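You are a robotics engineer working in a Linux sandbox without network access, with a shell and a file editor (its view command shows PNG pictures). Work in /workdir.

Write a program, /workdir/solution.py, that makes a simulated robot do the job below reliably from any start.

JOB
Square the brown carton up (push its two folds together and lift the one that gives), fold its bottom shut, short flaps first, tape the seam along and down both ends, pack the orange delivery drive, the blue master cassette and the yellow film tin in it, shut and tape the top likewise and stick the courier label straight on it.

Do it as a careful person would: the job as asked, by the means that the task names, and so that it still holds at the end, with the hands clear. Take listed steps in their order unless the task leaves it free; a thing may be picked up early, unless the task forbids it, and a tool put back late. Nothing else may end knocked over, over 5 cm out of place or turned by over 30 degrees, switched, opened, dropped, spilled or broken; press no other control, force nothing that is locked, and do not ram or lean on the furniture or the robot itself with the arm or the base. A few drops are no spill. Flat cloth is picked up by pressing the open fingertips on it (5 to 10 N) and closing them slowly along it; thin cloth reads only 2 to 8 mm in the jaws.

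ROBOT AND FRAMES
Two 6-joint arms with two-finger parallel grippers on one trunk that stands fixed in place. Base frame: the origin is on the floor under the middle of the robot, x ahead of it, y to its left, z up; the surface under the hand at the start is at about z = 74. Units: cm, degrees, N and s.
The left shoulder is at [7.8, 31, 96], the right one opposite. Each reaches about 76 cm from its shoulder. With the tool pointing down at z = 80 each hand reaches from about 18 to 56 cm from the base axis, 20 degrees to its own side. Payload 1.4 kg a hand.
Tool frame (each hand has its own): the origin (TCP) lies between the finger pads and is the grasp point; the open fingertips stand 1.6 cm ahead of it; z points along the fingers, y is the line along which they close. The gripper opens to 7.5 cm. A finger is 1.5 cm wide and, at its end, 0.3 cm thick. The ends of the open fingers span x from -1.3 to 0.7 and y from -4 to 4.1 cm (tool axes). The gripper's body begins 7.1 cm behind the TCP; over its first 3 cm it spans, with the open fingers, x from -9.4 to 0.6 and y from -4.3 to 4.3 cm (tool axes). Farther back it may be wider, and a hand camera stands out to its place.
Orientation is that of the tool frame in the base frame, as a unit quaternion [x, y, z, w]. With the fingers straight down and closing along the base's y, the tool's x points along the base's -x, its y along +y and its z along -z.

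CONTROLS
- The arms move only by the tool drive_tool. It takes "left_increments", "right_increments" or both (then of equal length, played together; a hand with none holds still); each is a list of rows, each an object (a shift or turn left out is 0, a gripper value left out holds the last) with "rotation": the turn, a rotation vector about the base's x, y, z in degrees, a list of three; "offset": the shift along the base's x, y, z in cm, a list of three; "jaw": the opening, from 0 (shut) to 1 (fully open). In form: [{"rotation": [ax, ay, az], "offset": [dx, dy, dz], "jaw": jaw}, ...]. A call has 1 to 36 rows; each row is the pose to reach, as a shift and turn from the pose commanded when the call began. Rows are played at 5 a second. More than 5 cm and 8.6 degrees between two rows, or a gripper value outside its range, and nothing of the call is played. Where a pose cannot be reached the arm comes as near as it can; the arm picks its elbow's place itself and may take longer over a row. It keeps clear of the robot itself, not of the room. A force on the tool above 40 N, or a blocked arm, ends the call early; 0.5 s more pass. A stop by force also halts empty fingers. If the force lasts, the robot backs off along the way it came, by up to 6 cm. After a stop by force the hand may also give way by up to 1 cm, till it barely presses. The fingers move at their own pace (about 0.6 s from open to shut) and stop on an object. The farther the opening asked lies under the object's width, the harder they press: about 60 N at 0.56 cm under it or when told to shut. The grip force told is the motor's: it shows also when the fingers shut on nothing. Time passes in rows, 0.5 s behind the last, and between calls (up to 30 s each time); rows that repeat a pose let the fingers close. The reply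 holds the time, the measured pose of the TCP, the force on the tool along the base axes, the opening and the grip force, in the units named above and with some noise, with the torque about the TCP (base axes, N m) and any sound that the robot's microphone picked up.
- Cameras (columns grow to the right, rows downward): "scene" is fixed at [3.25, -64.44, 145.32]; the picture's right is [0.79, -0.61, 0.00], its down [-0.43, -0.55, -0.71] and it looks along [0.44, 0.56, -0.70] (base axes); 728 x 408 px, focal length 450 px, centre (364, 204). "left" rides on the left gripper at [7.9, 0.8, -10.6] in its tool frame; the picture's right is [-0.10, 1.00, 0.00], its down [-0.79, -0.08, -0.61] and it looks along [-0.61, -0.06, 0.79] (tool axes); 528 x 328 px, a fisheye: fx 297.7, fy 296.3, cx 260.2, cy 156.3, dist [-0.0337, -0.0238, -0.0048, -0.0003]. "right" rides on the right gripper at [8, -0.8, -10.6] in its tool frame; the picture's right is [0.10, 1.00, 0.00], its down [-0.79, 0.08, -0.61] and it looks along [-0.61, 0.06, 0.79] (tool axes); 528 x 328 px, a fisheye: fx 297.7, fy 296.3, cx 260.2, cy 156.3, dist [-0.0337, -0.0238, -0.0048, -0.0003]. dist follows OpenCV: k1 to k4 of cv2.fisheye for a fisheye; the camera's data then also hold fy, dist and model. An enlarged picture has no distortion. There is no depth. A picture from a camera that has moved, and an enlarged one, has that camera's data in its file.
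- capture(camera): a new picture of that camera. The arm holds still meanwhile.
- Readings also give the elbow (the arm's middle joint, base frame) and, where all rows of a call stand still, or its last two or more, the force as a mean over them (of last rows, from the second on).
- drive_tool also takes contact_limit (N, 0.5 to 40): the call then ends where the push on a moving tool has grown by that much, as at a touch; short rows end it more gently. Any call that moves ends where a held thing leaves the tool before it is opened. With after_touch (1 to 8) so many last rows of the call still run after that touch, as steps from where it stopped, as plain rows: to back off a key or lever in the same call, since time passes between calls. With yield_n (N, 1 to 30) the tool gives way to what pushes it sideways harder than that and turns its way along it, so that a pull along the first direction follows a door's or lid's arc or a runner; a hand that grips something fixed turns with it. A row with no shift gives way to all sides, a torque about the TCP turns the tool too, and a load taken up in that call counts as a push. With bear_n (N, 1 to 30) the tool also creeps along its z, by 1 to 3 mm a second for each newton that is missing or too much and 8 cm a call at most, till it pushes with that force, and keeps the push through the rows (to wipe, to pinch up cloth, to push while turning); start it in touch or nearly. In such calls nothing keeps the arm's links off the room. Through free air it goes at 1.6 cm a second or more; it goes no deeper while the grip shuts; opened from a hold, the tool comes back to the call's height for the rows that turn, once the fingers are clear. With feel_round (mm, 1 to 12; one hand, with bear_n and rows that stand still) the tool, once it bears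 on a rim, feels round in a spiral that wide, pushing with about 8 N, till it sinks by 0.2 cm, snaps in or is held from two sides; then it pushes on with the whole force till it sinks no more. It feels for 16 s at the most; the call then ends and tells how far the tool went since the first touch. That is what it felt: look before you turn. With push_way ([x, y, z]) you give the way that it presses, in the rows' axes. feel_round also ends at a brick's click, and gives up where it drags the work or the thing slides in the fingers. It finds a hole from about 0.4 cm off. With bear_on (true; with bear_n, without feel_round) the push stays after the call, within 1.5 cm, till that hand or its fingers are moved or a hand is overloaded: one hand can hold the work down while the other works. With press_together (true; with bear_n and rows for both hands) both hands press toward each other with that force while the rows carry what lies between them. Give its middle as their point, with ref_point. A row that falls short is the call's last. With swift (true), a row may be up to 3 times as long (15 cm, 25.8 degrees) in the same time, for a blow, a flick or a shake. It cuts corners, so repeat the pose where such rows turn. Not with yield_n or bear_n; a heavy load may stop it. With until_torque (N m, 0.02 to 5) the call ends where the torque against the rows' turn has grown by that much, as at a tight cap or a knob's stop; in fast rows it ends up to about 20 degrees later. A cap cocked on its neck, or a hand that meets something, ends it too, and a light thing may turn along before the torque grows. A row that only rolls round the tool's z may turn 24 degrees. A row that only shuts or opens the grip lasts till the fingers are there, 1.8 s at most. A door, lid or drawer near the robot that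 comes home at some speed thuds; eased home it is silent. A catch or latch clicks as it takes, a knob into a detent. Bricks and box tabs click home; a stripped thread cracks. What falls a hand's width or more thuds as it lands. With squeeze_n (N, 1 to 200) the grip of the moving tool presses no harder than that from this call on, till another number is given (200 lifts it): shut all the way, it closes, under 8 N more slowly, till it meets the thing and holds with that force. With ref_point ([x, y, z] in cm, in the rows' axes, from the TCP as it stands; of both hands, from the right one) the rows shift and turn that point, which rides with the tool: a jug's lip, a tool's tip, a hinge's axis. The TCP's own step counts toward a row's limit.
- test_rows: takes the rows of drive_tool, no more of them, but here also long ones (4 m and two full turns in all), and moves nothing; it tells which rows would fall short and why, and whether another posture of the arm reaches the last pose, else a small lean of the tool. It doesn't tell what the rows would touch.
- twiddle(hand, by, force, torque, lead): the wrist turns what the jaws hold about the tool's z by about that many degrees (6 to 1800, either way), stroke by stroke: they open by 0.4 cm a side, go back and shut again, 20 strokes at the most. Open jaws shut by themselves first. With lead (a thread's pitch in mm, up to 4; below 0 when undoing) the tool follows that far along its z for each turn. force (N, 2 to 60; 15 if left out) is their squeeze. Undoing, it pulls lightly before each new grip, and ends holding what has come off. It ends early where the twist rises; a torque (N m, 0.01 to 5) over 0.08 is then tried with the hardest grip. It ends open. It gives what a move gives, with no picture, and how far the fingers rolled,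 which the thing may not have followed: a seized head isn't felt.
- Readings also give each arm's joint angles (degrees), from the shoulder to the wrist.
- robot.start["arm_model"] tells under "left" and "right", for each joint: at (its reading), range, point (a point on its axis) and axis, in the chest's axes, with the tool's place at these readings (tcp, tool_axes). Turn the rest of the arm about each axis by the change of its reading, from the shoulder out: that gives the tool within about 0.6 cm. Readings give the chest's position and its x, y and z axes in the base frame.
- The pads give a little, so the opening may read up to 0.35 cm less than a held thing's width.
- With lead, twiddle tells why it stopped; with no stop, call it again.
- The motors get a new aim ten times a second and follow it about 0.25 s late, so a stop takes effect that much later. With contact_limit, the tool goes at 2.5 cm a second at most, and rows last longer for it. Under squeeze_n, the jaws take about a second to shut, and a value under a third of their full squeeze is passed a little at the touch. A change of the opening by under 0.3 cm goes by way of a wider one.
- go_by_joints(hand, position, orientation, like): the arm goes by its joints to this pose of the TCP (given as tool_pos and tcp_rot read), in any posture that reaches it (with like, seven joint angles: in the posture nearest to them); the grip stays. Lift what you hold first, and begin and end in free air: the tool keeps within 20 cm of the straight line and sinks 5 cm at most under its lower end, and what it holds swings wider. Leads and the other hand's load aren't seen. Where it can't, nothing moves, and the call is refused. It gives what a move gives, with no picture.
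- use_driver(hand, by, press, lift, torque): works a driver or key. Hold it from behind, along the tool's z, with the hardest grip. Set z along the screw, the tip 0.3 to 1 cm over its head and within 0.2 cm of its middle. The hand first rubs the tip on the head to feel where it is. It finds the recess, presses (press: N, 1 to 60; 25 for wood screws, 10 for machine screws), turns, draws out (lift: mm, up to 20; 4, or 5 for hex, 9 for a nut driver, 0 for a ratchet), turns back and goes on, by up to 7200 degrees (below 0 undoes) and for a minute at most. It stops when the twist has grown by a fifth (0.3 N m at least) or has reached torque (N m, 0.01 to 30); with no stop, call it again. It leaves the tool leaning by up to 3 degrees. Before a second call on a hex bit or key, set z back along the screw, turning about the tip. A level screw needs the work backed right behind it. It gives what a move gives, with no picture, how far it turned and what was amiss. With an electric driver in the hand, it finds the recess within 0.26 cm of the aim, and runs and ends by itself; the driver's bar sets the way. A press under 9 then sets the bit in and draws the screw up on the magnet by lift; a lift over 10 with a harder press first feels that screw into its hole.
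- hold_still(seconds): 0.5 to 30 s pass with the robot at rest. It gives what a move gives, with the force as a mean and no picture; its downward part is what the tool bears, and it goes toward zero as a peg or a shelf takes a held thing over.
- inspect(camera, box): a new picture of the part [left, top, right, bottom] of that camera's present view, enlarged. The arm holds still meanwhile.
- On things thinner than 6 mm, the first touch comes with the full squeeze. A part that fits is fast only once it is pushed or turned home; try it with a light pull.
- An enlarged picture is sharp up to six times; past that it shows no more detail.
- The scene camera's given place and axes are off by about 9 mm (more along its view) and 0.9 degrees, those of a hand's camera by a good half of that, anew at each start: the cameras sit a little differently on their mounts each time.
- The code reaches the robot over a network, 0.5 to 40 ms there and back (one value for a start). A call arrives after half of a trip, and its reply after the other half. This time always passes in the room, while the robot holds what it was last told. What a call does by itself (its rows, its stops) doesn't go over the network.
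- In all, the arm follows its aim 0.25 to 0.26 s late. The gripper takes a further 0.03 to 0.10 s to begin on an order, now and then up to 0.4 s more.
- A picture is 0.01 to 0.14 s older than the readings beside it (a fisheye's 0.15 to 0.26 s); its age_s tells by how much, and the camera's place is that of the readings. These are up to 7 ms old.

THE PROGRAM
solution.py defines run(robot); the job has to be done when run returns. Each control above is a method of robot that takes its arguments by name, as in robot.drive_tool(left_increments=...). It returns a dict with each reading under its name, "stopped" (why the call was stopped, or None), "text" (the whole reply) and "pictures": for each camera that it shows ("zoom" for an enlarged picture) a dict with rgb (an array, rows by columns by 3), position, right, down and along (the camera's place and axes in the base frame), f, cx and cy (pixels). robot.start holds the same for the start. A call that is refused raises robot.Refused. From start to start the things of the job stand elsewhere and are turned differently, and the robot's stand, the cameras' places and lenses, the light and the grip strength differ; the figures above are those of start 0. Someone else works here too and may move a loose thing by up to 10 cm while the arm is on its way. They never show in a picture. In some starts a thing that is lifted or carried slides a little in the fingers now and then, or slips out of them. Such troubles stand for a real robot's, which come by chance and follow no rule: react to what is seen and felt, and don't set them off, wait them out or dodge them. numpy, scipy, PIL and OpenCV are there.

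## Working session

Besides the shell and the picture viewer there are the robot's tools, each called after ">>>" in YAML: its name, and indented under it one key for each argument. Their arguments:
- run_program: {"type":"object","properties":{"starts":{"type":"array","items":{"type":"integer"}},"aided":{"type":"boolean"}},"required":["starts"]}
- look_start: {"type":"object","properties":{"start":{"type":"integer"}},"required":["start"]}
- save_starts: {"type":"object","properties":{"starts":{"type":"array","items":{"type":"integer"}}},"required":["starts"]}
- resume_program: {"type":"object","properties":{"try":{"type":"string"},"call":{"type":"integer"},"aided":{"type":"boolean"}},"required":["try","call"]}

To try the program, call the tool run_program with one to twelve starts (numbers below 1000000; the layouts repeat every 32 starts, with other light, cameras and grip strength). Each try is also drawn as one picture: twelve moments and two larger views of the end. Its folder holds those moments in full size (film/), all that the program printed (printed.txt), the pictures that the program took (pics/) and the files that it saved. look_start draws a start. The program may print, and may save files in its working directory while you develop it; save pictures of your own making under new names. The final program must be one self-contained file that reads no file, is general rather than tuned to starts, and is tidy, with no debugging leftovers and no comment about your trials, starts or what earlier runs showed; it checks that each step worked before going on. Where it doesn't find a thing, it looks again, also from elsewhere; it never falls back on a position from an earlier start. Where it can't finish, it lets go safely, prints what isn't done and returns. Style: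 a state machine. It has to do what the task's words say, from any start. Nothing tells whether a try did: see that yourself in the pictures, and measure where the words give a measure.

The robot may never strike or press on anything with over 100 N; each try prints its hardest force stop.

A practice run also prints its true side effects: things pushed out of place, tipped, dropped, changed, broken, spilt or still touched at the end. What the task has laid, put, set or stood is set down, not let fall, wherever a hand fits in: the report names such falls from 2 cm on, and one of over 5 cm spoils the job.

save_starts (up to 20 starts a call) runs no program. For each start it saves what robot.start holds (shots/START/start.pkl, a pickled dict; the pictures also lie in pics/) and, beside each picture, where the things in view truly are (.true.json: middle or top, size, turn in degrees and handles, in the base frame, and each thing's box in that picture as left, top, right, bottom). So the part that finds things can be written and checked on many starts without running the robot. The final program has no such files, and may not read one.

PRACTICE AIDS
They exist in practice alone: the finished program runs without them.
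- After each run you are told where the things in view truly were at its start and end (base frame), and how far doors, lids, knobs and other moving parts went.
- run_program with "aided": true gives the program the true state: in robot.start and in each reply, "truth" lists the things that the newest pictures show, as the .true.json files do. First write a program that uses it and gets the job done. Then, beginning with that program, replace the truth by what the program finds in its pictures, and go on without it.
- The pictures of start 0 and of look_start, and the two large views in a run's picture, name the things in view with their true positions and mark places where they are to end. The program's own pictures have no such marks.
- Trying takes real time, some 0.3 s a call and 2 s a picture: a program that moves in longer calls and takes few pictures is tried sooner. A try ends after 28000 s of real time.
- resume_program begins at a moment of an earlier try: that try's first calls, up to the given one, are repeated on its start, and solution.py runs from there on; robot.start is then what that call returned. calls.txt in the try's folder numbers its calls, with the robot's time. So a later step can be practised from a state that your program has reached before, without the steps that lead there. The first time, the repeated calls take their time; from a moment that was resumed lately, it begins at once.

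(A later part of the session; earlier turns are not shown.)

```bash
cd /workdir && cat src/f_job.py | head -520
```

```text
# ---------------------------------------------------------------- the job

class Taper:
    """Guides the gun's roller over the carton. In the lid's frame x runs along the seam, away from the robot."""

    END = 11.6  # x of the roller's axis when it touches an end wall
    PUSH = 7.0
    DRIFT = 0.04  # the laden wrist lets the roller drift left by that much for each cm that it comes nearer
    ROLLER = Gun.TAPING_HOLD.inv() @ Gun.ROLLER

    def __init__(self, arms, lid):
        self.arms, self.lid, self.trim = arms, lid, NOTHING
        self.low = -5.1 if lid.p[2] > TABLE + 13 else -4.1  # the top's tape ends where the bottom's does

    def step(self, x, z, lean, force=NOTHING):
        """The step that has the roller at x and z on the seam and the handle leaning back."""
        c, s, _ = spoke(lean)
        axes = np.array([(s, 0, -c), (c, 0, s), (0, -1, 0)]).T @ Gun.TAPING_HOLD.R
        return {"right": self.lid @ placing(self.ROLLER, (x, self.DRIFT * x, z), axes, force)}

    def far_steps(self):
        end = self.END
        return [self.step(10, 5.5, 20), self.step(8.5, 2.8, 8), self.step(end + 2.9, 2.2, 18), self.step(end + 2.9, self.low, 5),
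                self.step(end, -1, 5, -self.PUSH * X)]

    def near_steps(self):
        end, push = -self.END, self.PUSH * X
        return [self.step(-9, 1.3, 50, -6 * Z), self.step(end - 1.6, -1, 56), self.step(end, -1, 56, push),
                self.step(end, self.low, 56, push), self.step(end - 4.5, -4, 33)]

    def steadying(self, x=1, yaw=0, tilt=35):
        """Steps that press the left fingertips on the lid, out of the other arm's way."""
        return within(self.lid, *({"left": finger("left", (x, y, z), 25, tilt, -press * Z, yaw)}
                                  for y, z, press in ((5, 4, 0), (3, 0.4, 0), (3, 0.4, 21))))

    def roller(self):
        return self.lid.inv() @ (self.arms.pose("right") @ self.ROLLER)

    def sight(self, bare, view):
        """Allow for how far off the seam the roller shows in the left hand's view; `bare` is that view without the gun."""
        ys, (x, y, z) = np.arange(-70, 71) / 10, self.roller()

        def across(view, image, xs, zs):
            return view.sample(self.lid @ slab(xs, zs, ys).reshape(-1, len(ys), 3)[..., (0, 2, 1)], image.astype(np.float32))

        light = np.log(across(bare, bare.light * bare.seen, range(-1, 4), [0]).mean(0) + 0.01)
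        dip = (np.minimum(np.roll(light, 4), np.roll(light, -4)) - light) * (np.abs(ys) < 2.5)
        changed = ramp(np.abs(np.log((view.smooth + 9) / (bare.smooth + 9))).max(-1), 0.2, 0.4)
        tape = ramp(view.strength, 0.3, 0.5) * (1 + changed) - 1
        band = across(view, tape * view.seen, [x - 1.2], z - np.linspace(0.4, 1.8, 6)).mean(0)
        match = np.convolve(band, np.ones(49) / 49, "same")
        if match.max() < 0.3:
            raise Trouble("the tape gun's roller does not show over the seam")
        seam, trust = (ys[dip.argmax()], min(match.max() / 0.65, 1) ** 2) if dip.max() > 0.06 else (0.0, 0.5)
        self.lid = self.lid @ Pose(max(trust, 0.5) * (seam + y - ys[match > match.max() - 0.01].mean()) * Y)

    def roll(self, x, z, lean, push=NOTHING, slack=0.7):
        """Take the roller to a place, trimming the force on the axes that it is free on; tells if tape was heard to unwind."""
        arms, free, calls = self.arms, push == 0, len(self.arms.heard)
        limit = vec(3.0, 1.0 if push.any() else 2.0, 3.0)
        for _ in range(4):
            arms.move(self.step(x, z, lean, push + self.trim * free), speed=5, spin=25)
            miss = ((x, self.DRIFT * x, z) - self.roller()) * free
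            give = arms.model["right"].give(arms.joints("right"), self.ROLLER) @ self.lid.R
            compliance = np.radians(give.T @ (give * ArmModel.STIFFNESS[:, None]))
            self.trim = np.clip((self.trim + np.linalg.solve(compliance, miss)) * free, -limit, limit)
            if np.abs(miss[::2] if push.any() else miss).max() < slack:
                break
        if np.abs(miss[::2]).max() > 4.5:
            raise Trouble("the tape gun is held up")
        return "rip" in " ".join(arms.heard[calls:])

    def up_far_end(self):
        """Tells whether the tape was heard to take."""
        end = self.END
        self.arms.move(self.far_steps()[2], speed=8)
        self.roll(end + 2.4, self.low, 5, slack=0.4)
        self.roll(end, self.low, 5, -1.5 * X, 0.45)
        self.lid = self.lid @ Pose(np.clip(self.roller()[0] - end, -1.5, 1.5) * X)
        unwound = [self.roll(end, z, 5, -self.PUSH * X) for z in np.linspace(self.low, -2.2, 4)]
        unwound += [any(self.roll(end, z, 5, -self.PUSH * X) for z in (-1.3, -0.9, -0.5))]
        self.roll(end, -0.4, 5, -2.5 * X)
        self.roll(end, 0.2, 5, -1.2 * X)
        self.roll(end - 1.0, 1.9, 7)
        self.roll(9.2, 1.9, 7, slack=0.5)
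        self.roll(9.2, 1.4, 8, -3 * Z)
        return sum(unwound) > 1

    def begin_seam(self):
        """Roll toward the left hand, as far as it takes for the tape to hold the flaps."""
        unwound = [self.roll(x, 1.5, 9, -self.PUSH * Z) for x in (9.0, 7.7, 6.3)]
        unwound += [any(self.roll(x, 1.5, 10, -self.PUSH * Z) for x in (5.0, 4.3, 3.7))]
        if not any(unwound):
            raise Trouble("the tape did not take on the flaps")

    def finish_seam(self):
        for x in np.linspace(3.4, -9.2, 8):
            lean = np.interp(x, (-9, -5, 1, 9), (50, 34, 18, 8))
            self.roll(x, 1.5, lean, -self.PUSH * Z)
            if abs(self.roller()[1] - self.DRIFT * x) > 0.8:  # the roller has strayed, and cannot slip back while it presses
                self.roll(x, 1.7, lean)
                self.roll(x, 1.5, lean, -self.PUSH * Z)

    def down_near_end(self):
        """The gun's cheek catches on the wall's edge, so the roller hops over it. Then the gun tips till its blade cuts."""
        arms, end, push = self.arms, -self.END, self.PUSH * X
        self.roll(-10, 1.8, 54, -Z, 1.5)
        self.roll(end - 1.4, 1.3, 56, slack=1.0)
        unwound, wall = [], end
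        for z in (-0.8, -1.2, *np.linspace(-2.6, -5.6, 6)):
            if z > -2 and any(unwound):
                continue
            if z > -3 or self.roller()[2] > z + 1.7:
                self.trim, out = NOTHING, wall - (1.2 if z > -3 else 1.6)
                self.roll(out, self.roller()[2], 56, slack=3.0)
                self.roll(out, z, 56, slack=0.5)
                unwound += [self.roll(end, z, 56, 0.3 * push, 2.0)]
                wall = np.clip(self.roller()[0], end - 1.5, wall)
            unwound += [self.roll(end, z, 56, push, 2.0 if z > -2 else 1.0)]
            if self.roller()[2] < (self.low + 0.2 if sum(unwound) > 2 else -4.9):
                break
        for lean in (48, 42, 37, 32):
            calls = len(arms.heard)
            self.roll(end, self.low + 0.5, lean, 4 * X, 3.0)
            if " ".join(arms.heard[calls:]).strip().endswith("snap"):
                break
        arms.move(self.near_steps()[-1], speed=6)


class Job:
    """The state machine. Each state does one step, checks it, and returns the state to go on with."""

    def __init__(self, robot):
        self.arms = Arms(robot)
        self.carton, self.gun, self.feeder = Carton(), Gun(), Feeder()
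        self.items = [Item("delivery drive", "orange", (9.1, 5.5, 2.0), (6.4, 3.7), 3.6),
                      Item("film tin", "yellow", (5.5, 5.5, 2.1), (3.9, 2.8), -5.6),
                      Item("master cassette", "blue", (7.5, 5.2, 1.7), (6.0, 3.6), 0.5, layer=2.1)]
        self.pilot = Pilot(self.arms, [self.carton, self.gun, self.feeder, *self.items])
        self.eyes = Eyes(self.arms, self.pilot)
        self.unpacked = list(self.items)
        self.gun_home = self.flat_place = self.tape_place = self.pack_place = None
        self.held = {}  # for a hand: what it holds, and the pose in which it took it
        self.label_tilt = self.label_skew = 0.0
        self.far_end_heard, self.mended = False, collections.Counter()
        self.gaps = itertools.cycle((0.7, 0.5, 1.0))  # openings that bring the right hand's upper fingertip up to the crease

    def run(self):
        again = {self.square_up: self.lay_out, self.widen: self.lay_out, self.stand_up: self.lay_out,
                 self.short_flaps: self.spread_flaps, self.long_flaps: self.spread_flaps, self.take_gun: self.long_flaps,
                 self.tape: self.long_flaps, self.lay_gun_down: self.check_tape, self.check_tape: self.long_flaps,
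                 self.pack: self.look_inside, self.stick_label: self.check_label}
        state, troubles = self.survey, collections.Counter()
        while state:
            try:
                state = state()
            except (Trouble, self.arms.robot.Refused) as trouble:
                print(f"{state.__name__}: {trouble}")
                troubles[state] += 1
                if not self.recover() or troubles[state] > 3:
                    print(f"Not done: {state.__name__} and the steps after it.")
                    return
                state = again.get(state, state)

    def recover(self):
        """Put down what the hands hold, take them away and look at the carton; tells whether that went well."""
        arms, pilot = self.arms, self.pilot
        for _ in range(3):
            try:
                for hand in HANDS[::-1]:
                    pose, empty = arms.pose(hand), not len(pilot.cargo[hand])
                    arms.move({hand: pose}, jaws={hand: min(arms.width(hand) + 1.5, OPENING)} if empty else {})
                    rise, highest = (3.5, 25) if empty else (8.0, 41)
                    for _ in range(6):
                        if arms.pose(hand).p[2] < np.clip(pose.p[2] + rise, TABLE + 19, TABLE + highest):
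                            arms.move({hand: arms.pose(hand).shifted(3 * Z - pose.R[:, 2])}, speed=8)
                for hand in list(self.held):
                    self.put_back(hand)
                pilot.park()
                if not self.carton.taped:
                    self.carton.long = min(self.carton.long, Carton.SPRUNG)
                if self.gun_home:
                    self.eyes.locate(self.carton)
                return True
            except (Trouble, arms.robot.Refused) as trouble:
                print(f"recover: {trouble}")
        return False

    def grip(self, hand, thing, width, balls, squeeze=200):
        """Shut the fingers on a thing; `balls` fill it, in the tool frame."""
        self.arms.move(jaws={hand: 0}, squeeze_n=squeeze)
        if abs(self.arms.width(hand) - width) > 0.7:
            raise Trouble(f"the {thing.name} is not in the fingers")
        self.held[hand], self.pilot.cargo[hand] = (thing, self.arms.aim[hand]), np.array(balls)
        self.pilot.things.remove(thing)

    def let_go(self, hand, wider):
        self.arms.load[hand], self.pilot.cargo[hand] = (0.0, NOTHING), np.empty((0, 4))
        self.arms.move({hand: self.arms.aim[hand]})
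        self.arms.move(jaws={hand: min(self.arms.width(hand) + wider, OPENING)}, squeeze_n=200)
        self.pilot.things.append(self.held.pop(hand)[0])

    def leave(self, hand):
        """Let go of a thing on the table and lift the hand off it."""
        self.let_go(hand, 2.8)
        self.arms.move({hand: self.arms.aim[hand].shifted(7 * Z)})

    def put_back(self, hand):
        """Lay what a hand holds where it was taken, unless it has slipped out."""
        _, hold = self.held[hand]
        if self.arms.width(hand) > 1:
            self.pilot.park(OTHER[hand])
            self.pilot.go({hand: hold.shifted(7 * Z)})
            self.arms.move({hand: hold}, speed=6)
        self.leave(hand)

    def come_to(self, thing, hand, plan, opening):
        """Go to the first of the steps that plan() gives and look again from there; returns the steps planned anew."""
        for _ in range(4):
            self.pilot.go(plan()[0], {hand: opening})
            before = thing.frame.p
            if not self.eyes.measure(thing, self.eyes.look([hand])):
                self.eyes.locate(thing, [hand])
            if np.linalg.norm(thing.frame.p - before) < 1.5:
                steps = plan()
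                self.pilot.go(steps[0], {hand: opening})
                return steps
        raise Trouble(f"the {thing.name} does not stay in its place")

    # ---- looking round and making room

    def survey(self):
        self.eyes.survey(self.carton, [self.gun, self.feeder, *self.items])
        self.eyes.locate(self.gun, ["right"])
        for thing in (self.feeder, *self.items):
            self.eyes.locate(thing, ["left"])
        self.gun_home = self.gun.frame
        return self.turn_gun

    def turn_gun(self):
        """Slide the gun out of the carton's way, and round to where the wrist can take it for taping."""
        x, y, own = self.gun.values

        def plan(yaw, nearer, aside):
            return within(level(x - nearer, aside, yaw), {"right": Gun.TAPING_HOLD}, {"right": Gun.TAPING_HOLD.shifted(7 * Z)})

        if y > -37 or self.pilot.choose(plan, yaw=[own], nearer=[0], aside=[y])[1] < 0:
            choice, _ = self.pilot.choose(plan, yaw=range(30, 75, 10), nearer=(0, 2, 4, 6, 8), aside=[min(y, -39.5)])
            self.slide_gun(level(x - choice["nearer"], choice["aside"], choice["yaw"]))
        return self.plan

    def plan(self):
        """Pick the places where the carton is squared up, taped and packed."""
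        front, pilot = self.eyes.front, self.pilot
        fixed = Solids(self.feeder.parts() + self.gun.parts())

        def spots(x, y, outline):
            grid = [vec(x + dx, y + dy, TABLE) for dx in (0, 2, -2, -4, 4) for dy in range(-10, 15, 2)]
            return sorted(grid, key=lambda p: 2 * abs(p[0] - x) + abs(p[1] - y) - 9 * min(0, fixed.distance(p + outline).min()))[:9]

        def taping(spot, yaw):
            tapers = [Taper(self.arms, level(*spot[:2], yaw, height)) for height in (16.4, 10.1)]
            return [step for taper in tapers for step in
                    taper.far_steps() + [{**taper.steadying()[-1], **step} for step in taper.near_steps()]]

        def packing(spot, yaw):
            return [step for item in self.items for step in self.lowering(item, level(*spot[:2], yaw))]

        def squaring(spot):
            return [step for phase in self.popping(Pose(spot + 11.6 * Y)) + self.clasping(Pose(spot)) for step in phase[:7]]

        choice, _ = pilot.choose(taping, spot=spots(np.clip(front + 10, 44, 48), -3, drum(0, 0, 14.5, [3])), yaw=(-28, -33, -23))
        self.tape_place = level(*choice["spot"][:2], choice["yaw"])
        choice, _ = pilot.choose(packing, spot=spots(np.clip(front + 9, 38, 47), max(3, front - 26), drum(0, 0, 13, [3])), yaw=(60, 50, 70))
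        self.pack_place = level(*choice["spot"][:2], choice["yaw"])
        x, y = self.tape_place.p[:2]
        outline = slab(range(-12, 15, 2), range(-26, 13, 2), [3])
        self.flat_place = Pose(pilot.choose(squaring, fixed, spot=spots(x, y + 2, outline))[0]["spot"])
        return self.clear

    def clear(self):
        """Slide the things to pack out of the carton's way, to where the left hand reaches them well."""
        needed = [self.flat_place @ slab((-12, 12), (-24, 11), (0, 9)), self.flat_place @ slab((-2, 10), (10, 23), (0, 9)),
                  self.tape_place @ drum(0, 0, 14.5, (0, 9)), self.pack_place @ drum(0, 0, 13, (0, 9))]
        for item in sorted(self.items, key=lambda item: self.pilot.reach("left", item.frame.p)):
            self.make_handy(item, needed)
        return self.lay_out

    def make_handy(self, item, needed):
        neighbours = Solids(self.feeder.parts() + [other.parts()[0] for other in self.unpacked if other is not item])
        needed = Solids(needed)

        def faults(points, spare):
            points = points + Z
            return np.maximum([item.radius + spare - needed.distance(points),
                               item.radius + spare + 1 - neighbours.distance(points),
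                               item.radius + spare - 2 - self.eyes.bare_table(points),
                               self.pilot.reach("left", points) - 46 + spare,
                               29 + spare - points[..., 0]], 0).sum(0)

        for tries in range(6):
            if faults(item.frame.p, 0.0) == 0:
                return
            begin = item.frame.p
            grid = slab(range(22, 75), range(-20, 48), [TABLE])
            goal = grid[np.argmin(30 * faults(grid, 1.5) + np.linalg.norm(grid - begin, axis=1) - 1.05 * grid[:, 1])]
            if np.linalg.norm(goal - begin) < 2.0 + tries:
                return
            self.drag(item, self.slide_way(item, goal, grid[::2]))
            self.eyes.locate(item, ["left"])
        raise Trouble(f"the {item.name} could not be slid within reach")

    def slide_way(self, item, goal, turns):
        """A way over the table with one turn, clear of the feeder and, as far as can be, of the other things."""
        begin, shares = item.frame.p, np.linspace(0, 1, 12)[:, None, None]
        hard, soft = Solids(self.feeder.parts()), self.pilot.solids(item)
        costs = 0
        for end in (begin, goal):
            points = end + shares * (turns - end) + 0.5 * Z
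            short = [weight * np.maximum(item.radius + 1 - room, 0) ** 2 for weight, room in
                     ((3, hard.distance(points)), (1, soft.distance(points)), (1, self.eyes.bare_table(points) + 2),
                      (1, points[..., 0] - 30 + item.radius))]
            costs = costs + np.linalg.norm(turns - end, axis=1) * (1 + np.sum(short, 0).mean(0))
        return [begin, turns[np.argmin(costs)], goal]

    def drawing(self, thing, hand, points):
        """Steps that press a fingertip on a thing at the first point and draw it through the others."""
        pilot = self.pilot

        def plan(pitch, roll, yaw):
            def at(point, force=NOTHING):
                lean = np.interp(pilot.reach(hand, point), (25, 45, 56, 62), (8, 22, 25, 35)) + pitch
                return {hand: finger(hand, point, lean, 0, force, pilot.outward(hand, point) + yaw, roll)}

            pulls = [at(b, 3 * unit(b - a + 1e-6) - 5 * Z) for a, b in zip(points, points[1:])]
            return [at(points[0] + 3.5 * Z), at(points[0], -5 * Z), *pulls, at(points[-1]), at(points[-1] + 4 * Z)]

        return pilot.steps(plan, pilot.solids(thing), pitch=(0, -8, 5, -16), roll=(0, -25, 25), yaw=(0, 20, -20))

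    def drag(self, item, way):
        """Draw a thing over the table with a fingertip on its middle, or, from far off, between the fingers."""
        arms, pilot = self.arms, self.pilot
        way = np.vstack([np.linspace(a, b, 8)[:-1] for a, b in zip(way, way[1:])] + way[-1:])
        hand = "right" if pilot.reach("left", way[0]) > max(pilot.reach("right", way[0]), 62) else "left"
        pinch = pilot.reach(hand, way[0]) > 63
        if pinch or hand == "right":
            way = way[:np.argmax(pilot.reach("left", way) < 58) + 1]

        def plan():
            points = way + np.outer(np.linspace(1, 0, len(way)), item.frame.p - way[0])

            def pinching(pitch, share):
                outward = pilot.outward(hand, points[0])
                yaw = outward + share * wrap(item.values[2] - outward, 180) * (not item.round)
                grip = 1.6 * Z + (3.8 - item.length / 2) * spoke(yaw)
                return [{hand: finger(hand, point + grip, pitch, yaw=yaw)} for point in (points[0] + 4 * Z, *points, points[-1] + 5 * Z)]

            if pinch:
                return pilot.steps(pinching, pilot.solids(item), pitch=(42, 46, 50, 53), share=(1.0, 0.7))
            return self.drawing(item, hand, points + (item.height - 0.1) * Z)

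        pilot.park(OTHER[hand])
        _, touch, *pulls, away = self.come_to(item, hand, plan, OPENING * pinch)
        if np.linalg.norm(item.frame.p - way[0]) > 3:
            return
        arms.move(touch, speed=5)
        arms.move(jaws={hand: 0})
        arms.move(*pulls, speed=5 if pinch else 9)
        arms.move(jaws={hand: OPENING * pinch})
        arms.move(away)
        item.values[:2] = way[-1, :2]

    def lay_out(self):
        """Slide the flat carton to where both its folds are free."""
        carton = self.carton
        others, outline = self.pilot.solids(carton), slab(np.linspace(-11.5, 11.5, 9), np.linspace(-23, 10, 12), [1])
        for _ in range(4):
            self.eyes.locate(carton)
            begin = carton.frame @ Pose(R=turn(Z, -90))
            if carton.values[3] > carton.AJAR:
                return self.widen if carton.lying else self.spread_flaps
            if (begin.gap(self.flat_place) < (1.8, 7)).all():
                return self.square_up

            def frames(aside):
                return [begin.shifted(aside).toward(self.flat_place, share) for share in np.linspace(0, 1, 6)]

            def room(aside):
                return min(2.0, *(others.distance(frame @ outline).min() for frame in frames(aside))) - 0.05 * np.abs(aside).sum()

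            way = [begin] + frames(max(slab((0, -3), (1, 4, 7), [0]), key=room))
            over, *steps = together(*(self.drawing(carton, hand, [frame @ vec(0, 11 * side - 6.5, 0.8) for frame in way])
                                      for hand, side in SIDE.items()))
            self.pilot.go(over, dict.fromkeys(HANDS, 0))
            self.arms.move(*steps, speed=8)
            carton.values[:3] = *self.flat_place.p[:2], heading(self.flat_place.R[:, 1])
        raise Trouble("the flat carton did not slide to its place")

    # ---- squaring the carton up

    @staticmethod
    def popping(anchor, span=33.0):
        """Steps that slide the fingertips against the flat carton's folds, lift the right one and push ever harder.

        The walls give only to a push right on the creases, whose heights the slanted fingers take from the table.
        """
        def step(angle, length, push, up=0.0, slid=0.0, tilt=50):
            along = turn(X, -angle) @ -Y
            return {"left": finger("left", (0, -slid, 0.2 + up), 10, tilt, 0.9 * push * along[1] * Y - (2.5 + 0.15 * push) * (up == 0) * Z),
                    "right": finger("right", length * along + (0.4 + up) * Z, 10, 30, -push * along - 3 * (angle + up == 0) * Z)}

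        def arc(corners, pushes):
            folds = [20 * X + 13 * spoke(corner) for corner in corners]
            return [step(heading(fold), np.linalg.norm(fold) + span - 33, push) for fold, push in zip(folds, pushes)]

        phases = ([step(0, 36.8, 0, up, tilt=-5) for up in (4, 0)], [step(0, 36.8, push, slid=3.2, tilt=-5) for push in (1, 5)],
                  [step(angle, span, 8) for angle in (0, 2, 7, 12)], [step(12, span, push) for push in range(11, 25, 3)],
                  arc((45, 60, 75, 88, 106), (5, 5, 5.5, 6, 6)), arc((75, 55, 42), (2, 1, 0)) + [step(14, 34, 0, 3)])
        return [within(anchor, *phase) for phase in phases]

    @staticmethod
    def widening(anchor, corner):
        """Steps that come down beside the partly opened carton and push its raised fold on past square; and steps that let go."""
        def step(angle, push=0.0, gap=0.0, up=0.0):
            c, s, _ = spoke(angle)
            force = min(push / s, 9) * Y
            return {"left": finger("left", (0, gap, 0.1 + up), 10, max(angle - 55, -5), -0.9 * force - 4 * (up == 0) * Z),
                    "right": finger("right", (0, -21 - 13 * c - gap, max(13 * s - 2.6, 0.8) + up), 10, 7 - angle / 6, force)}

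        return (within(anchor, step(corner, 0, 3, 6), step(corner, 0, 2.5), step(corner),
                       *(step(angle, 4.5) for angle in np.linspace(corner, 106, 5))),
                within(anchor, step(70, 1), step(52), step(45, 0, 2.5, 6)))

    def pop(self, anchor):
        """Push the folds together and lift the right one, till the creases give."""
        arms = self.arms

        def span():
            return np.linalg.norm(arms.tip("left") - arms.tip("right"))

        def from_here():
            if not 30.0 < span() < 34.5:
                raise Trouble("the flat carton is not between the fingertips")
            return self.popping(Pose((*arms.tip("left")[:2], TABLE), anchor.R), span())[2:]

        (over, down), close, *_ = self.popping(anchor)
        self.pilot.go(over, {"left": 0, "right": next(self.gaps)})
        arms.move(down, speed=6)
        arms.move(*close, speed=3)
        arms.move(from_here()[0][0])
        lift, harder, arc, back = from_here()
        arms.move(*lift[:2], speed=0.6)
        arms.move(*lift[2:], speed=3)
        for step in harder:
            before = span()
            arms.move(step, speed=4, dwell=2)
            if span() < min(before - 0.7, 31.5):
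                arms.move(*arc, speed=6, dwell=2)
                arms.move(*back, speed=6)
                return
        arms.move(*lift[::-1], over, speed=6)
        raise Trouble("the folds did not give")

    def square_up(self):
        self.pop(self.carton.frame @ Pose(11.6 * X, turn(Z, -90)))
        self.check_opened(Carton.AJAR)
        return self.stand_up if self.carton.values[3] > 44 else self.widen

    def widen(self):
        """Take the raised fold on past square, so that the carton springs back no more than it has to."""
        (over, *arc), back = self.widening(self.carton.frame @ Pose(11 * X, turn(Z, -90)), self.carton.values[3])
        self.pilot.go(over, dict.fromkeys(HANDS, 0))
        self.arms.move(*arc, speed=5, dwell=2)
        self.arms.move(*back, speed=6)
        self.check_opened(38)
        return self.stand_up

    def check_opened(self, least):
        self.carton.values[3] = Carton.SLANTED
        self.eyes.locate(self.carton)
        if self.carton.values[3] < least:
            raise Trouble("the carton did not open")

    @staticmethod
    def clasping(frame, corner=48.0, stagger=4.4):
        """Steps that push the lying, slanted carton square by its short bottom flaps and clasp it with staggered fingertips."""
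        def step(angle, gap=0.0, push=0.0, tilt=-3):
            c, s, _ = spoke(angle)
            up, out = vec(0, -c, s), vec(0, s, c)
            left = vec(-7.5, 10, 0.35) + (9.9 - stagger) * up + (0.55 + gap) * out
            edge = vec(-8.2, -10, 0.35) + 12.7 * up - 0.35 * out
            right = edge - (0, gap + (1.1 if tilt < 20 else 0.2), 2.8)
            force = push / s * unit(left - (edge if tilt < 20 else right))
            return {"left": finger("left", left, 30, 35 + 0.62 * (angle - 48), -force - push * max(c, 0) * Z),
                    "right": finger("right", right, 30, tilt, force)}

        return [within(frame, step(corner, 3.5)),
                within(frame, step(corner), *(step(angle, 0, 4) for angle in np.linspace(corner, 98, 5)), step(96, 0, 4.2, 65))]

    def stand_up(self):
        """Lift the carton by its short bottom flaps, so that it swings bottom up, and crease them to hold it square."""
        carton, arms = self.carton, self.arms
        frame = carton.frame @ Pose(R=turn(Z, -90))
        stagger = np.interp(carton.values[3], (40, 56), (5.2, 3.0))  # more of it would skew the carton the other way
        near, clasp = self.clasping(frame, carton.values[3], stagger)
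        self.pilot.go(near[0], dict.fromkeys(HANDS, 0))
        arms.move(*clasp, speed=4)
        begin = Pose((arms.tip("left") + arms.tip("right")) / 2, frame.R)
        first = begin.inv() @ arms.tip("left")
        last = np.linalg.norm(first) * unit(vec(-0.44 * stagger, 10, 0))
        end = level(*self.flat_place.p[:2], 0, 21.2)

        def holding(left, pitch, tilt=65, push=4.2, press=0.0):
            return {hand: finger(hand, side * left, pitch, tilt, -side * push * unit(left) - press * Z) for hand, side in SIDE.items()}

        high = end.shifted(vec(-3.5, 0, 1.8))
        lift = [within(begin.toward(high, share), holding(np.linalg.norm(first) * unit(first + (last - first) * share ** 2),
                                                          30 - 15 * share))[0] for share in (0, 0.3, 0.6, 0.85, 1)]
        arms.move(*lift, speed=6, dwell=3)
        crease = within(end, holding(last, 15))
```

```bash
cd /workdir && sed -n 520,907p src/f_job.py
```

```text
        crease = within(end, holding(last, 15))
        for inward, lower, tilt, push, press in ((0, 0.8, 62, 8, 0), (1.2, 1.2, 57, 9, 0), (2.2, 2.5, 49, 7, 3),
                                                 (3.0, 3.3, 41, 4, 5), (3.5, 4.8, 33, 1, 5)):
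            crease += within(end.shifted(-lower * Z), holding(last - inward * Y, 15, tilt, push, press))
        arms.move(*crease, speed=4)
        arms.move(*within(end, holding(last + 5 * Y, 15, 30, 0)), speed=6)
        fallen, carton.values = carton.values, vec(*end.p[:2], 97, 95)
        carton.lying, carton.short = False, carton.CREASED
        try:
            self.eyes.locate(carton)
        except Trouble:
            carton.lying, carton.short, carton.values = True, 0, fallen
            raise
        if abs(carton.values[3] - 90) > 30:
            raise Trouble("the carton does not stand square")
        return self.short_flaps

    # ---- flaps

    def facing(self, yaw, height=0.0):
        """The standing carton's frame, by whichever end heads nearer to `yaw`."""
        x, y, own = self.carton.values[:3]
        return level(x, y, yaw + wrap(own - yaw, 180), height)

    def fold(self, steps, stops, speed, slack=3.5):
        """Fold a flap with each hand. At the stops the fingertips must have kept up, or they go back the way they came."""
        arms = self.arms
        self.pilot.go(steps[0], dict.fromkeys(HANDS, 0))
        for first, last in zip((0, *stops), stops):
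            arms.move(*steps[first + 1:last + 1], speed=speed)
            if arms.lag() > slack:
                arms.move(*({hand: pose.shifted(NOTHING) for hand, pose in step.items()} for step in steps[last::-1]), speed=speed)
                raise Trouble("a flap did not fold")

    def spread_flaps(self):
        """Ease the long flaps apart, since the short ones catch on a long flap that leans in."""
        carton = self.carton
        if carton.long:
            return self.long_flaps
        self.swing(level(*self.flat_place.p[:2], 80), (15.0, 35.0))
        frame = self.facing(80, carton.lid + 4.9)

        def plan(pitch, tilt):
            return [{hand: finger(hand, frame @ (side * y * Y + z * Z), pitch, tilt, side * push * frame.R[:, 1]) for hand, side in SIDE.items()}
                    for y, z, push in ((4, 4, 0), (4, 0, 0), (5.8, 0, 0), (7.3, 0, 3), (5.8, 0, 0), (4.5, 0, 0), (4.5, 4, 0))]

        over, *steps = self.pilot.steps(plan, self.pilot.solids(carton), pitch=(15, 25, 35), tilt=(30, 22, 38))
        self.pilot.go(over, dict.fromkeys(HANDS, 0))
        self.arms.move(*steps, speed=6)
        self.eyes.locate(carton)
        return self.short_flaps

    def short_flaps(self):
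        """Bend the short flaps far in, one while the other keeps the carton square, so that they spring back level."""
        carton = self.carton
        frame = self.facing(90, carton.waist + carton.SHORT_HINGE) @ Pose(R=turn(Z, -90))
        stagger = np.interp(carton.values[3], (60, 85, 95, 120), (-3, 0, 0, 3))  # staggered fingertips push the carton square

        def plan(hand, pitch, tilt):
            def on(angle, push=0.0, gap=0.0):
                c, s, _ = spoke(angle)
                normal = vec(0, c, s)
                aside = SIDE[hand] * stagger / 2 * np.interp(angle, (45, 85), (1, 0)) * X
                at = vec(-1.2, 10.17 - 5.6 * s, 5.6 * c) + (0.4 + gap) * normal - aside
                tilts = (tilt if carton.floored else tilt + 20, tilt, 18, 7)
                return either(hand, at, pitch, np.interp(angle, (0, 28, 90, 155), tilts), push * (aside / 10 - normal))

            fold = [on(angle, np.clip(0.25 * (angle - carton.short), 0, 5.5)) for angle in np.linspace(0, 120, 8)]
            bend, wait = [on(138, 5.5), on(156, 6), on(156, 6), on(138, 4), on(120, 2.5)], [on(120, 4)] * 5
            return within(frame, on(0, 0, 3 + abs(stagger) / 3), *fold, *(bend + wait if hand == "left" else wait + bend), on(95), on(75), on(75, 0, 9))

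        steps = self.pilot.pair(plan, self.pilot.solids(carton), tilt=(40, 30, 20), pitch=(16, 20))
        self.fold(steps, (4, 10, 15), 6)
        self.arms.move(*steps[16:], speed=6)
        carton.short = 88
        self.eyes.locate(carton)
        return self.long_flaps

    def carry(self, *way):
        """Take the standing carton between two fingertips, one on each long side, and their middle through the frames."""
        def plan(hand, pitch, tilt):
            def at(frame, push=4.0, gap=0.0):
                return within(frame, either(hand, (7.1 + gap) * Y, pitch, tilt, -push * Y))[0]

            return [at(way[0], 0, 3), at(way[0], 0), *map(at, way), at(way[-1], 0), at(way[-1], 0, 3.5)]

        for tilts in ((60, 55, 50), (44, 38, 32)):  # the steeper the fingers, the less they hold
            beside, *steps = self.pilot.pair(plan, self.pilot.solids(self.carton), pitch=(15, 25, 35, 45, 55), tilt=tilts)
            if min(map(self.pilot.margin, steps)) > -0.3:
                break
        self.pilot.go(beside, dict.fromkeys(HANDS, 0))
        self.arms.move(*steps, speed=5)

    def swing(self, place, tolerance=(2.0, 6.0)):
        """Slide the standing carton round to a place."""
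        carton = self.carton
        for _ in range(4):
            begin = self.facing(heading(place.R[:, 0]))
            if (begin.gap(place) < tolerance).all():
                return
            if carton.long:
                self.carry(*(begin.toward(place, share).shifted(3.8 * Z) for share in (0, 0.5, 1)))
            else:
                self.tow(begin, place)
            carton.values[:3] = *place.p[:2], heading(place.R[:, 0])
            self.eyes.locate(carton)
            tolerance = 1.25 * np.array(tolerance)
        raise Trouble("the carton did not slide to its place")

    def tow(self, begin, place):
        """Pinch an open long flap and draw the carton by it."""
        arms, least = self.arms, wrap(heading(place.R[:, 0]) - heading(begin.R[:, 0]))

        def plan(hand, side, back, lean, pitch, angle):
            hold = Pose((0, side * 6.67, self.carton.lid + 4.4), turn(Z, back) @ turn(Y, -lean) @ DOWN)
            way = [Pose(begin.toward(place, share).p, turn(Z, share * angle) @ begin.R) @ hold for share in np.linspace(0, 1, 7)]
            first, last = (Pose(pose.p + 5 * Z, turn(spoke(self.pilot.outward(hand, pose.p) - 90), pitch) @ pose.R)
                           for pose in (way[0], way[-1]))
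            return [{hand: pose} for pose in (first, *way, last)]

        steps = self.pilot.steps(plan, self.pilot.solids(self.carton), hand=("right", "left"), side=(1, -1), back=(0, 180),
                                 lean=(0, 15, -15, 30, -30), pitch=(10, 25), angle=(least, least - math.copysign(180, least)))
        (hand,) = steps[0]
        self.pilot.park(OTHER[hand])
        self.pilot.go(steps[0], {hand: 4.5})
        arms.move(steps[1], speed=6)
        arms.move(jaws={hand: 0})
        arms.move(*steps[2:-1], spin=30, speed=10)
        arms.move(jaws={hand: 3.5})
        arms.move(steps[-1], speed=8)

    def long_flaps(self):
        """Fold both long flaps down and leave the left hand's open fingers across the seam."""
        carton, arms = self.carton, self.arms
        self.swing(self.tape_place)
        lid = self.facing(0, carton.lid)

        def plan(hand, pitch, tilt, x):
            def on(angle, gap=0.0):
                c, s, _ = spoke(angle)
                normal = vec(0, c, s)
                at = vec(x, 6.67 - 5.4 * s, 5.4 * c - 0.18) + (0.4 + gap) * normal
                return either(hand, at, pitch, tilt - angle * 20 / 90, -min(0.3 * angle, 7.5) * normal)
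            return within(lid, on(0, 2.5), *(on(angle) for angle in (0, 10, 25, 40, 55, 70, 80, 90)))

        steps = self.pilot.pair(plan, self.pilot.solids(carton), pitch=(15, 25, 35, 45, 55), tilt=(48,), x=(0, -2, -4))
        self.fold(steps, (5, 8), 4, 6.0 if carton.long else 3.5)
        if any((lid.inv() @ arms.tip(hand))[2] > 1.8 for hand in HANDS):
            raise Trouble("the long flaps did not go down")
        carton.long = 90

        def spread(y, z, press=0.0):
            return {"left": finger("left", (-4.3, y, z), 33, 0, -press * Z)}

        keep = finger("right", lid.inv() @ arms.tip("right"), 10, 52, -8.5 * Z)
        arms.move(*within(lid, {"left": finger("left", (-2, 4.3, 7.5), 35, 20), "right": keep}))
        arms.move(*within(lid, spread(1.8, 6.5)), jaws={"left": 3.6})
        arms.move(*within(lid, spread(1.3, 4), spread(0.1, 2.5, 5), spread(-0.3, 0.5, 8), spread(-0.1, 0.5, 22)), speed=4)
        arms.move(*within(lid, {"right": finger("right", (0, -10, 6), 10, 52)}))
        return self.take_gun

    # ---- taping

    def slide_gun(self, goal):
        """Slide the gun round over the table by its handle."""
        gun, hold = self.gun, Gun.SLIDING_HOLD
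        self.grasp_gun(hold, 3.0)
        self.arms.move(*({"right": gun.frame.toward(goal, share) @ hold} for share in np.linspace(0, 1, 6)))
        gun.values[:] = *goal.p[:2], heading(goal.R[:, 0])
        self.leave("right")
        self.eyes.locate(gun, ["right"])

    def grasp_gun(self, hold, borne):
        gun, to_tool = self.gun, hold.inv()
        _, grasp = self.come_to(gun, "right", lambda: within(gun.frame, {"right": hold.shifted(9 * Z)}, {"right": hold}), 6)
        self.arms.move(grasp, speed=8)
        self.grip("right", gun, 2.2, np.column_stack([to_tool @ [(0, 0, 2.9), Gun.ROLLER, (-17.5, -2.5, 2.9)], (6.0, 3.0, 2.0)]))
        self.arms.load["right"] = (borne, to_tool @ Gun.MIDDLE)

    def take_gun(self):
        """Take the gun with the camera on the roller's side."""
        arms = self.arms
        self.eyes.locate(self.gun, ["right"])
        self.turn_gun()
        self.grasp_gun(Gun.TAPING_HOLD, Gun.WEIGHT)
        hold = arms.aim["right"]
        arms.move({"right": hold.shifted(Z)}, {"right": hold.shifted(9 * Z)}, speed=8)
        return self.tape

    def tape(self):
        """Roll tape up the far end, along the seam and down the near end, and tip the gun to cut it."""
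        carton, arms, pilot = self.carton, self.arms, self.pilot
        lid = self.facing(0, carton.lid)
        taper, bare = Taper(arms, lid), self.eyes.look(["left"])
        pilot.go(taper.far_steps()[0])
        arms.move(taper.far_steps()[1], speed=6)
        taper.sight(*bare, *self.eyes.look(["left"]))
        self.far_end_heard = taper.up_far_end()
        taper.begin_seam()
        carton.taped = True

        def aside(yaw, pitch):
            return within(lid, {"left": finger("left", (0, 17, 7), pitch, 0, yaw=yaw)})

        arms.move(*within(lid, *({"left": finger("left", at, pitch)} for at, pitch in (((-5, 0, 0.5), 33), ((-6, 2, 3), 40), ((-6, 9, 3), 40)))), speed=8)
        arms.move(*pilot.steps(aside, pilot.solids(), yaw=(-30, -15, 0), pitch=(35, 45)))
        taper.finish_seam()

        def steady(**values):
            return [{**left, **right} for right in [{}] + taper.near_steps() for left in taper.steadying(**values)]

        steadying = pilot.steps(steady, x=(1, 3, -1, 5), yaw=(0, -20, 20), tilt=(35, 28, 42))[:3]
        pilot.go(steadying[0], {"left": 0})
        arms.move(*steadying[1:], speed=6)
        taper.down_near_end()
        arms.move(*steadying[::-1], speed=10)
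        return self.lay_gun_down

    def lay_gun_down(self):
        self.put_back("right")
        return self.check_tape

    def check_tape(self):
        """Look for gaps in the tape, along the seam and down both ends, and feel whether it holds the flaps down."""
        carton, eyes = self.carton, self.eyes
        views = eyes.locate(carton)
        lid = self.facing(0, carton.lid)
        far, near = (lid @ Pose(R=turn(Z, yaw)) @ Pose(10.35 * X, turn(Y, 90)) for yaw in (0, 180))
        views += eyes.lookout({"right": far.p}, 7, aside=90, lean=25) + eyes.lookout({"left": near.p}, 7, lean=30)
        stretches = (eyes.tape_contrast(views, lid, range(-9, 10)), eyes.tape_contrast(views, near, (1, 2, 3)),
                     np.nan_to_num(eyes.tape_contrast(views, far, (1, 2, 3))) + self.far_end_heard)
        if self.feel(carton.lid + 1.2):
            carton.taped = False
            raise Trouble("the tape does not hold the flaps")
        if any((np.maximum(contrast[1:], contrast[:-1]) < 0.12).any() for contrast in stretches):
            self.mended[carton.floored] += 1
            if self.mended[carton.floored] < 3:
                return self.long_flaps
            print("Not done: the tape seems to have a gap.")
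        return self.take_label if carton.floored else self.turn_over

    def feel(self, height):
        """Tells whether the left fingertips meet a long flap on their way down to a height."""
        def plan(pitch):
            return within(self.facing(0, height), *({"left": finger("left", (0, 3, z), pitch)} for z in (6, 0)))

        over, down = self.pilot.steps(plan, pitch=(15, 25, 35))
        self.pilot.go(over, {"left": 0})
        self.arms.move(down, speed=6, dwell=1)
        push = self.arms.push("left")
        self.arms.move(over)
        return push[2] < -4.5

    # ---- turning over and packing

    def turn_over(self):
        """Lift the carton by the long flaps that it stands on, so that it swings round, and set it on its bottom."""
        carton, others = self.carton, self.pilot.solids(self.carton)
        self.swing(self.tape_place, (3.0, 12.0))
        begin, swept = self.facing(0), slab(range(0, 19, 2), (-8, 0, 8), [5])
        frame = max((level(*begin.p[:2], yaw) for yaw in (0, -10, -20, -30)), key=lambda f: min(others.distance(f @ swept).min(), 0))
        way = ((-2.8, 3.8), (-1.5, 7), (0, 11), (-2, 13.7), (-2, 16.5), (0, 19.7), (2.8, 19.7), (2.8, 12.7))
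        self.carry(begin @ Pose((-2.8, 0, 3.8)), *(frame @ Pose((x, 0, z)) for x, z in way))
        carton.floored, carton.taped, carton.short, carton.long = True, False, 0, 0
        self.eyes.locate(carton)
        if self.feel(carton.lid + carton.FLAP - 2.3):
            carton.floored, carton.taped, carton.short, carton.long = False, True, 90, 90
            raise Trouble("the carton did not swing round")
        return self.pack

    def lowering(self, item, frame):
        """Steps that take an item into the carton, the hand leaning to keep its camera and wrist off the flaps."""
        end = np.sign(item.place)
        x = end * max(abs(item.place), 2.5)
        return within(frame, *({"left": finger("left", (x, -1.1, z), -12 if item.layer else -17, -11 * end, yaw=90 + 90 * end)}
                               for z in (20, 6 + item.layer, 2.1 + item.layer)))

    def pack(self):
        """Put the next item into the carton."""
        carton, arms, pilot, item = self.carton, self.arms, self.pilot, self.unpacked[0]
        self.swing(self.pack_place, (3.0, 10.0))
        pilot.park("right")
        self.eyes.locate(item, ["left"])
        self.make_handy(item, [carton.frame @ slab((-10.5, 10.5), (-7, 7), (0, 9))])
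        frame = self.facing(heading(self.pack_place.R[:, 0]))
        over, low, down = self.lowering(item, frame)
        offset = max(2.5 - abs(item.place), 0)

        def plan(yaw, lean):
            return within(item.frame @ Pose(R=turn(Z, yaw)), *({"left": finger("left", (-offset, 0, z), -lean)} for z in (5, 0.45)))

        above, grasp = self.come_to(item, "left", lambda: pilot.steps(
            plan, pilot.solids(item), OPENING, yaw=range(0, 360, 45 if item.round else 180),
            lean=np.arange(12 if item.layer else 17, -4, -2.5)), OPENING)
        arms.move(grasp, speed=6)
        self.grip("left", item, item.width, [(side * (item.length / 2 - 3) - offset, 0, 1.0, 2.5) for side in (1, -1)], 30)
        arms.move(above, speed=8)
        pilot.go(over)
        arms.move(low, speed=10)
        arms.move(down, speed=4)
        self.let_go("left", 1.2)
        arms.move(low, over, speed=10)
        return self.look_inside

    def look_inside(self):
        """See whether the item lies in the carton; if not, it is fetched again."""
        item, frame = self.unpacked[0], self.facing(heading(self.pack_place.R[:, 0]))
        self.pilot.go(self.lowering(item, frame)[0], {"left": OPENING})
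        (view,) = self.eyes.look(["left"])
        if all(view.area(colour, frame.shifted((2.7 + item.layer) * Z), 18, 11) > 2 for colour in item.patches):
            self.unpacked.remove(item)
            item.values = None
        self.eyes.locate(self.carton)
        return self.pack if self.unpacked else self.spread_flaps

    # ---- label, and tidying up

    def take_label(self):
        """Pinch the label's free end and peel it off the feeder."""
        arms, pilot, feeder = self.arms, self.pilot, self.feeder
        self.swing(self.tape_place, (4.0, 10.0))
        self.eyes.locate(feeder, ["left"])

        def plan(pitch, tilt):
            return within(feeder.frame, *({"left": finger("left", (x, 0, z), pitch, tilt, roll=-90)}
                                          for x, z in ((-8, 8), (-3.8, 7.5), (-6.8, 9), (-11, 14))))

        choice, _ = pilot.choose(plan, pilot.solids(feeder), 3.4, pitch=(65, 60, 55), tilt=(10, 20, 30, 40, 0))
        before, edge, *away = plan(**choice)
        self.label_tilt, self.label_skew = choice["tilt"], 0.0
        pilot.go(before, {"left": 3.4})
        arms.move(edge, speed=5)
        arms.move(jaws={"left": 0})
        arms.move(*away, speed=4)
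        (behind,) = self.eyes.look(["left"])
        pilot.cargo["left"] = np.array([(0, 0, z, 4.0) for z in (4, 8)])
        pilot.go(self.offering(-2, -4.5, 8))
        label = Pose(arms.tip("left"), self.facing(0).R @ turn(Y, 30)) @ Pose(3.9 * X)
        match, skew = self.eyes.find_label(self.eyes.lookout({"right": label.p}, 7, lean=0), label)
        if match < 0.25 and behind.area("pale", feeder.frame @ Pose((0.9, 0, 7.5)), 5, 5) > 10:
            pilot.cargo["left"] = np.empty((0, 4))
            raise Trouble("the label stayed on its feeder")
        if match > 0.3 and abs(skew) > 7:  # it has turned in the fingers
            self.label_skew = 0.7 * skew
        return self.stick_label

    def offering(self, x, y, z):
        """The step that holds the label, sloping down along the seam, at a place over the lid."""
        pose = finger("left", (x, y, z), 64, self.label_tilt, yaw=-self.label_skew, roll=-90)
        return {"left": self.facing(0, self.carton.lid) @ pose}

    def stick_label(self):
        """Lay the label's far end on the lid, hold it there with the right hand, slip the left one out and press it on."""
        arms, pilot, left = self.arms, self.pilot, self.offering

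        def right(x, z, press=0.0):
            return {"right": self.facing(0, self.carton.lid) @ finger("right", (x, 0, z), 35, 0, -press * Z, yaw=65)}

        arms.move(left(-2, 0, 8))
        arms.move(left(-2, 0, 4.5), left(-3.1, 0, 1.6), speed=3)
        pilot.cargo["left"] = np.zeros((1, 4))
        pilot.go(right(4, 4), {"right": 0})
        pilot.cargo["left"] = np.empty((0, 4))
        arms.move(right(4, 0.3), right(4, 0.3, 8), speed=5)
        arms.move(left(-3.1, 0, 1.8), jaws={"left": 1.1}, dwell=3)
        arms.move(left(-5.4, 0, 2.2), left(-8, 0, 2.5), left(-10, 0, 5), speed=4)
        pilot.park("left")
        arms.move(right(4, 0.3), right(4, 3), right(-3, 3), right(-3, 0.3), right(-3, 0.3, 8), right(-3, 0.3), right(-3, 5), speed=5)
        return self.check_label

    def check_label(self):
        views = self.eyes.locate(self.carton)
        match, skew = max(self.eyes.find_label([view], self.facing(0, self.carton.lid)) for view in views)
        if match < 0.25 or abs(skew) > 8:
            print("Not done: the label does not lie straight on the lid.")
        return self.tidy

    def tidy(self):
        """Slide the gun back to where it lay and take the hands away."""
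        self.eyes.locate(self.gun, ["right"])
        if (self.gun.frame.gap(self.gun_home) > (2.5, 12)).any():
            self.slide_gun(self.gun_home)
        self.pilot.park()
        return None


def run(robot):
    Job(robot).run()
```

```bash
cd /workdir && cat exp/r5.py exp/r6.py; diff <(sed -n '/def short_flaps/,/def long_flaps/p' old/src_1340/f_job.py) <(sed -n '/def short_flaps/,/def long_flaps/p' src/f_job.py)
```

```text
def main(s):
    global SG; SG=float(OPT.get("sg",4))
    job=Job(s); E=job.eyes; R=s._r; lay=R.lay; m=R.m; c=job.carton; th=float(OPT.get('th',42))
    def measure(thing,hands=None): thing.values=true_values(s.T,s.fresh,thing)
    for t in all_things(job): measure(t)
    E.locate=measure; job.flat_place=level(44,-3,0)
    for k,t in enumerate(job.items):
        b=m.body(TRUE_NAME[t.name]); R.d.qpos[m.jnt_qposadr[b.jntadr[0]]:][:2]=(.45,.5+.12*k)
    R.put(level(44,-5,90)@Pose(.4*Z,turn(X,90))@Pose(6.5*spoke(180-th)),th); s.hold_still(seconds=.1)
    for t in all_things(job): measure(t)
    t0=c.values[3]; c.values+=R.rng.normal(0,1,4)*(.4,.3,.7,.7)
    trace_moves(job,OPT.get('t','').split(','))
    def brief(): return re.sub(r'.* (p[-0-9]+) th([0-9]+)(?: bot ([-0-9]+/[-0-9]+))?.*',r'\1:\2,\3',s.carton()).replace('p-180:','').replace('p180:','')
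    try: job.stand_up()
    finally: log('!%.0f>'%t0+brief())
    if 'f' in OPT:
        try: job.short_flaps()
        finally: log('!'+brief())
def main(s):
    global SG; SG=float(OPT.get("sg",4))
    job=Job(s); E=job.eyes; R=s._r; lay=R.lay; m=R.m; c=job.carton; th=float(OPT.get('th',42))
    def measure(thing,hands=None): thing.values=true_values(s.T,s.fresh,thing)
    for t in all_things(job): measure(t)
    E.locate=measure; job.flat_place=level(44,-3,0)
    for k,t in enumerate(job.items):
        b=m.body(TRUE_NAME[t.name]); R.d.qpos[m.jnt_qposadr[b.jntadr[0]]:][:2]=(.45,.5+.12*k)
    R.put(level(43,-3,90+(90-th)*.5,11.47)@Pose(R=turn(X,180)),th); s.hold_still(seconds=.1); c.lying=False; c.short=c.CREASED
    for t in all_things(job): measure(t)
    t0=c.values[3]; c.values+=R.rng.normal(0,1,4)*(.4,.3,1,2)
    trace_moves(job,OPT.get('t','').split(','))
    def brief(): return re.sub(r'.* (p[-0-9]+) th([0-9]+)(?: bot ([-0-9]+/[-0-9]+))?.*',r'\1:\2,\3',s.carton()).replace('p-180:','').replace('p180:','')
    try: job.short_flaps()
    finally: log('!'+brief())
5c5
<         pushed = np.clip((frame.p - self.flat_place.p)[1], -2.5, 2.5) * (carton.short == carton.CREASED)
---
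>         stagger = np.interp(carton.values[3], (60, 85, 95, 120), (-3, 0, 0, 3))  # staggered fingertips push the carton square
8,9d7
<             rest = min(carton.short + 11 * SIDE[hand] * pushed, 50)  # in creasing, the carton went toward the flap that gave more
< 
13,14c11,14
<                 at = vec(-1.2, 10.17 - 5.6 * s, 5.6 * c) + (0.4 + gap) * normal
<                 return either(hand, at, pitch, np.interp(angle, (25, 90, 155), (tilt, 18, 7)), -push * normal)
---
>                 aside = SIDE[hand] * stagger / 2 * np.interp(angle, (45, 85), (1, 0)) * X
>                 at = vec(-1.2, 10.17 - 5.6 * s, 5.6 * c) + (0.4 + gap) * normal - aside
>                 tilts = (tilt if carton.floored else tilt + 20, tilt, 18, 7)
>                 return either(hand, at, pitch, np.interp(angle, (0, 28, 90, 155), tilts), push * (aside / 10 - normal))
16c16
<             fold = [on(angle, min(0.25 * (angle - rest), 5.5)) for angle in np.linspace(rest, 120, 8)]
---
>             fold = [on(angle, np.clip(0.25 * (angle - carton.short), 0, 5.5)) for angle in np.linspace(0, 120, 8)]
18c18
<             return within(frame, on(rest, 0, 3), *fold, *(bend + wait if hand == "left" else wait + bend), on(95), on(75), on(75, 0, 9))
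---
>             return within(frame, on(0, 0, 3 + abs(stagger) / 3), *fold, *(bend + wait if hand == "left" else wait + bend), on(95), on(75), on(75, 0, 9))
35c35,38
<         beside, *steps = self.pilot.pair(plan, self.pilot.solids(self.carton), pitch=(15, 25, 35, 45, 55), tilt=(60, 55, 50))
---
>         for tilts in ((60, 55, 50), (44, 38, 32)):  # the steeper the fingers, the less they hold
>             beside, *steps = self.pilot.pair(plan, self.pilot.solids(self.carton), pitch=(15, 25, 35, 45, 55), tilt=tilts)
>             if min(map(self.pilot.margin, steps)) > -0.3:
>                 break
```

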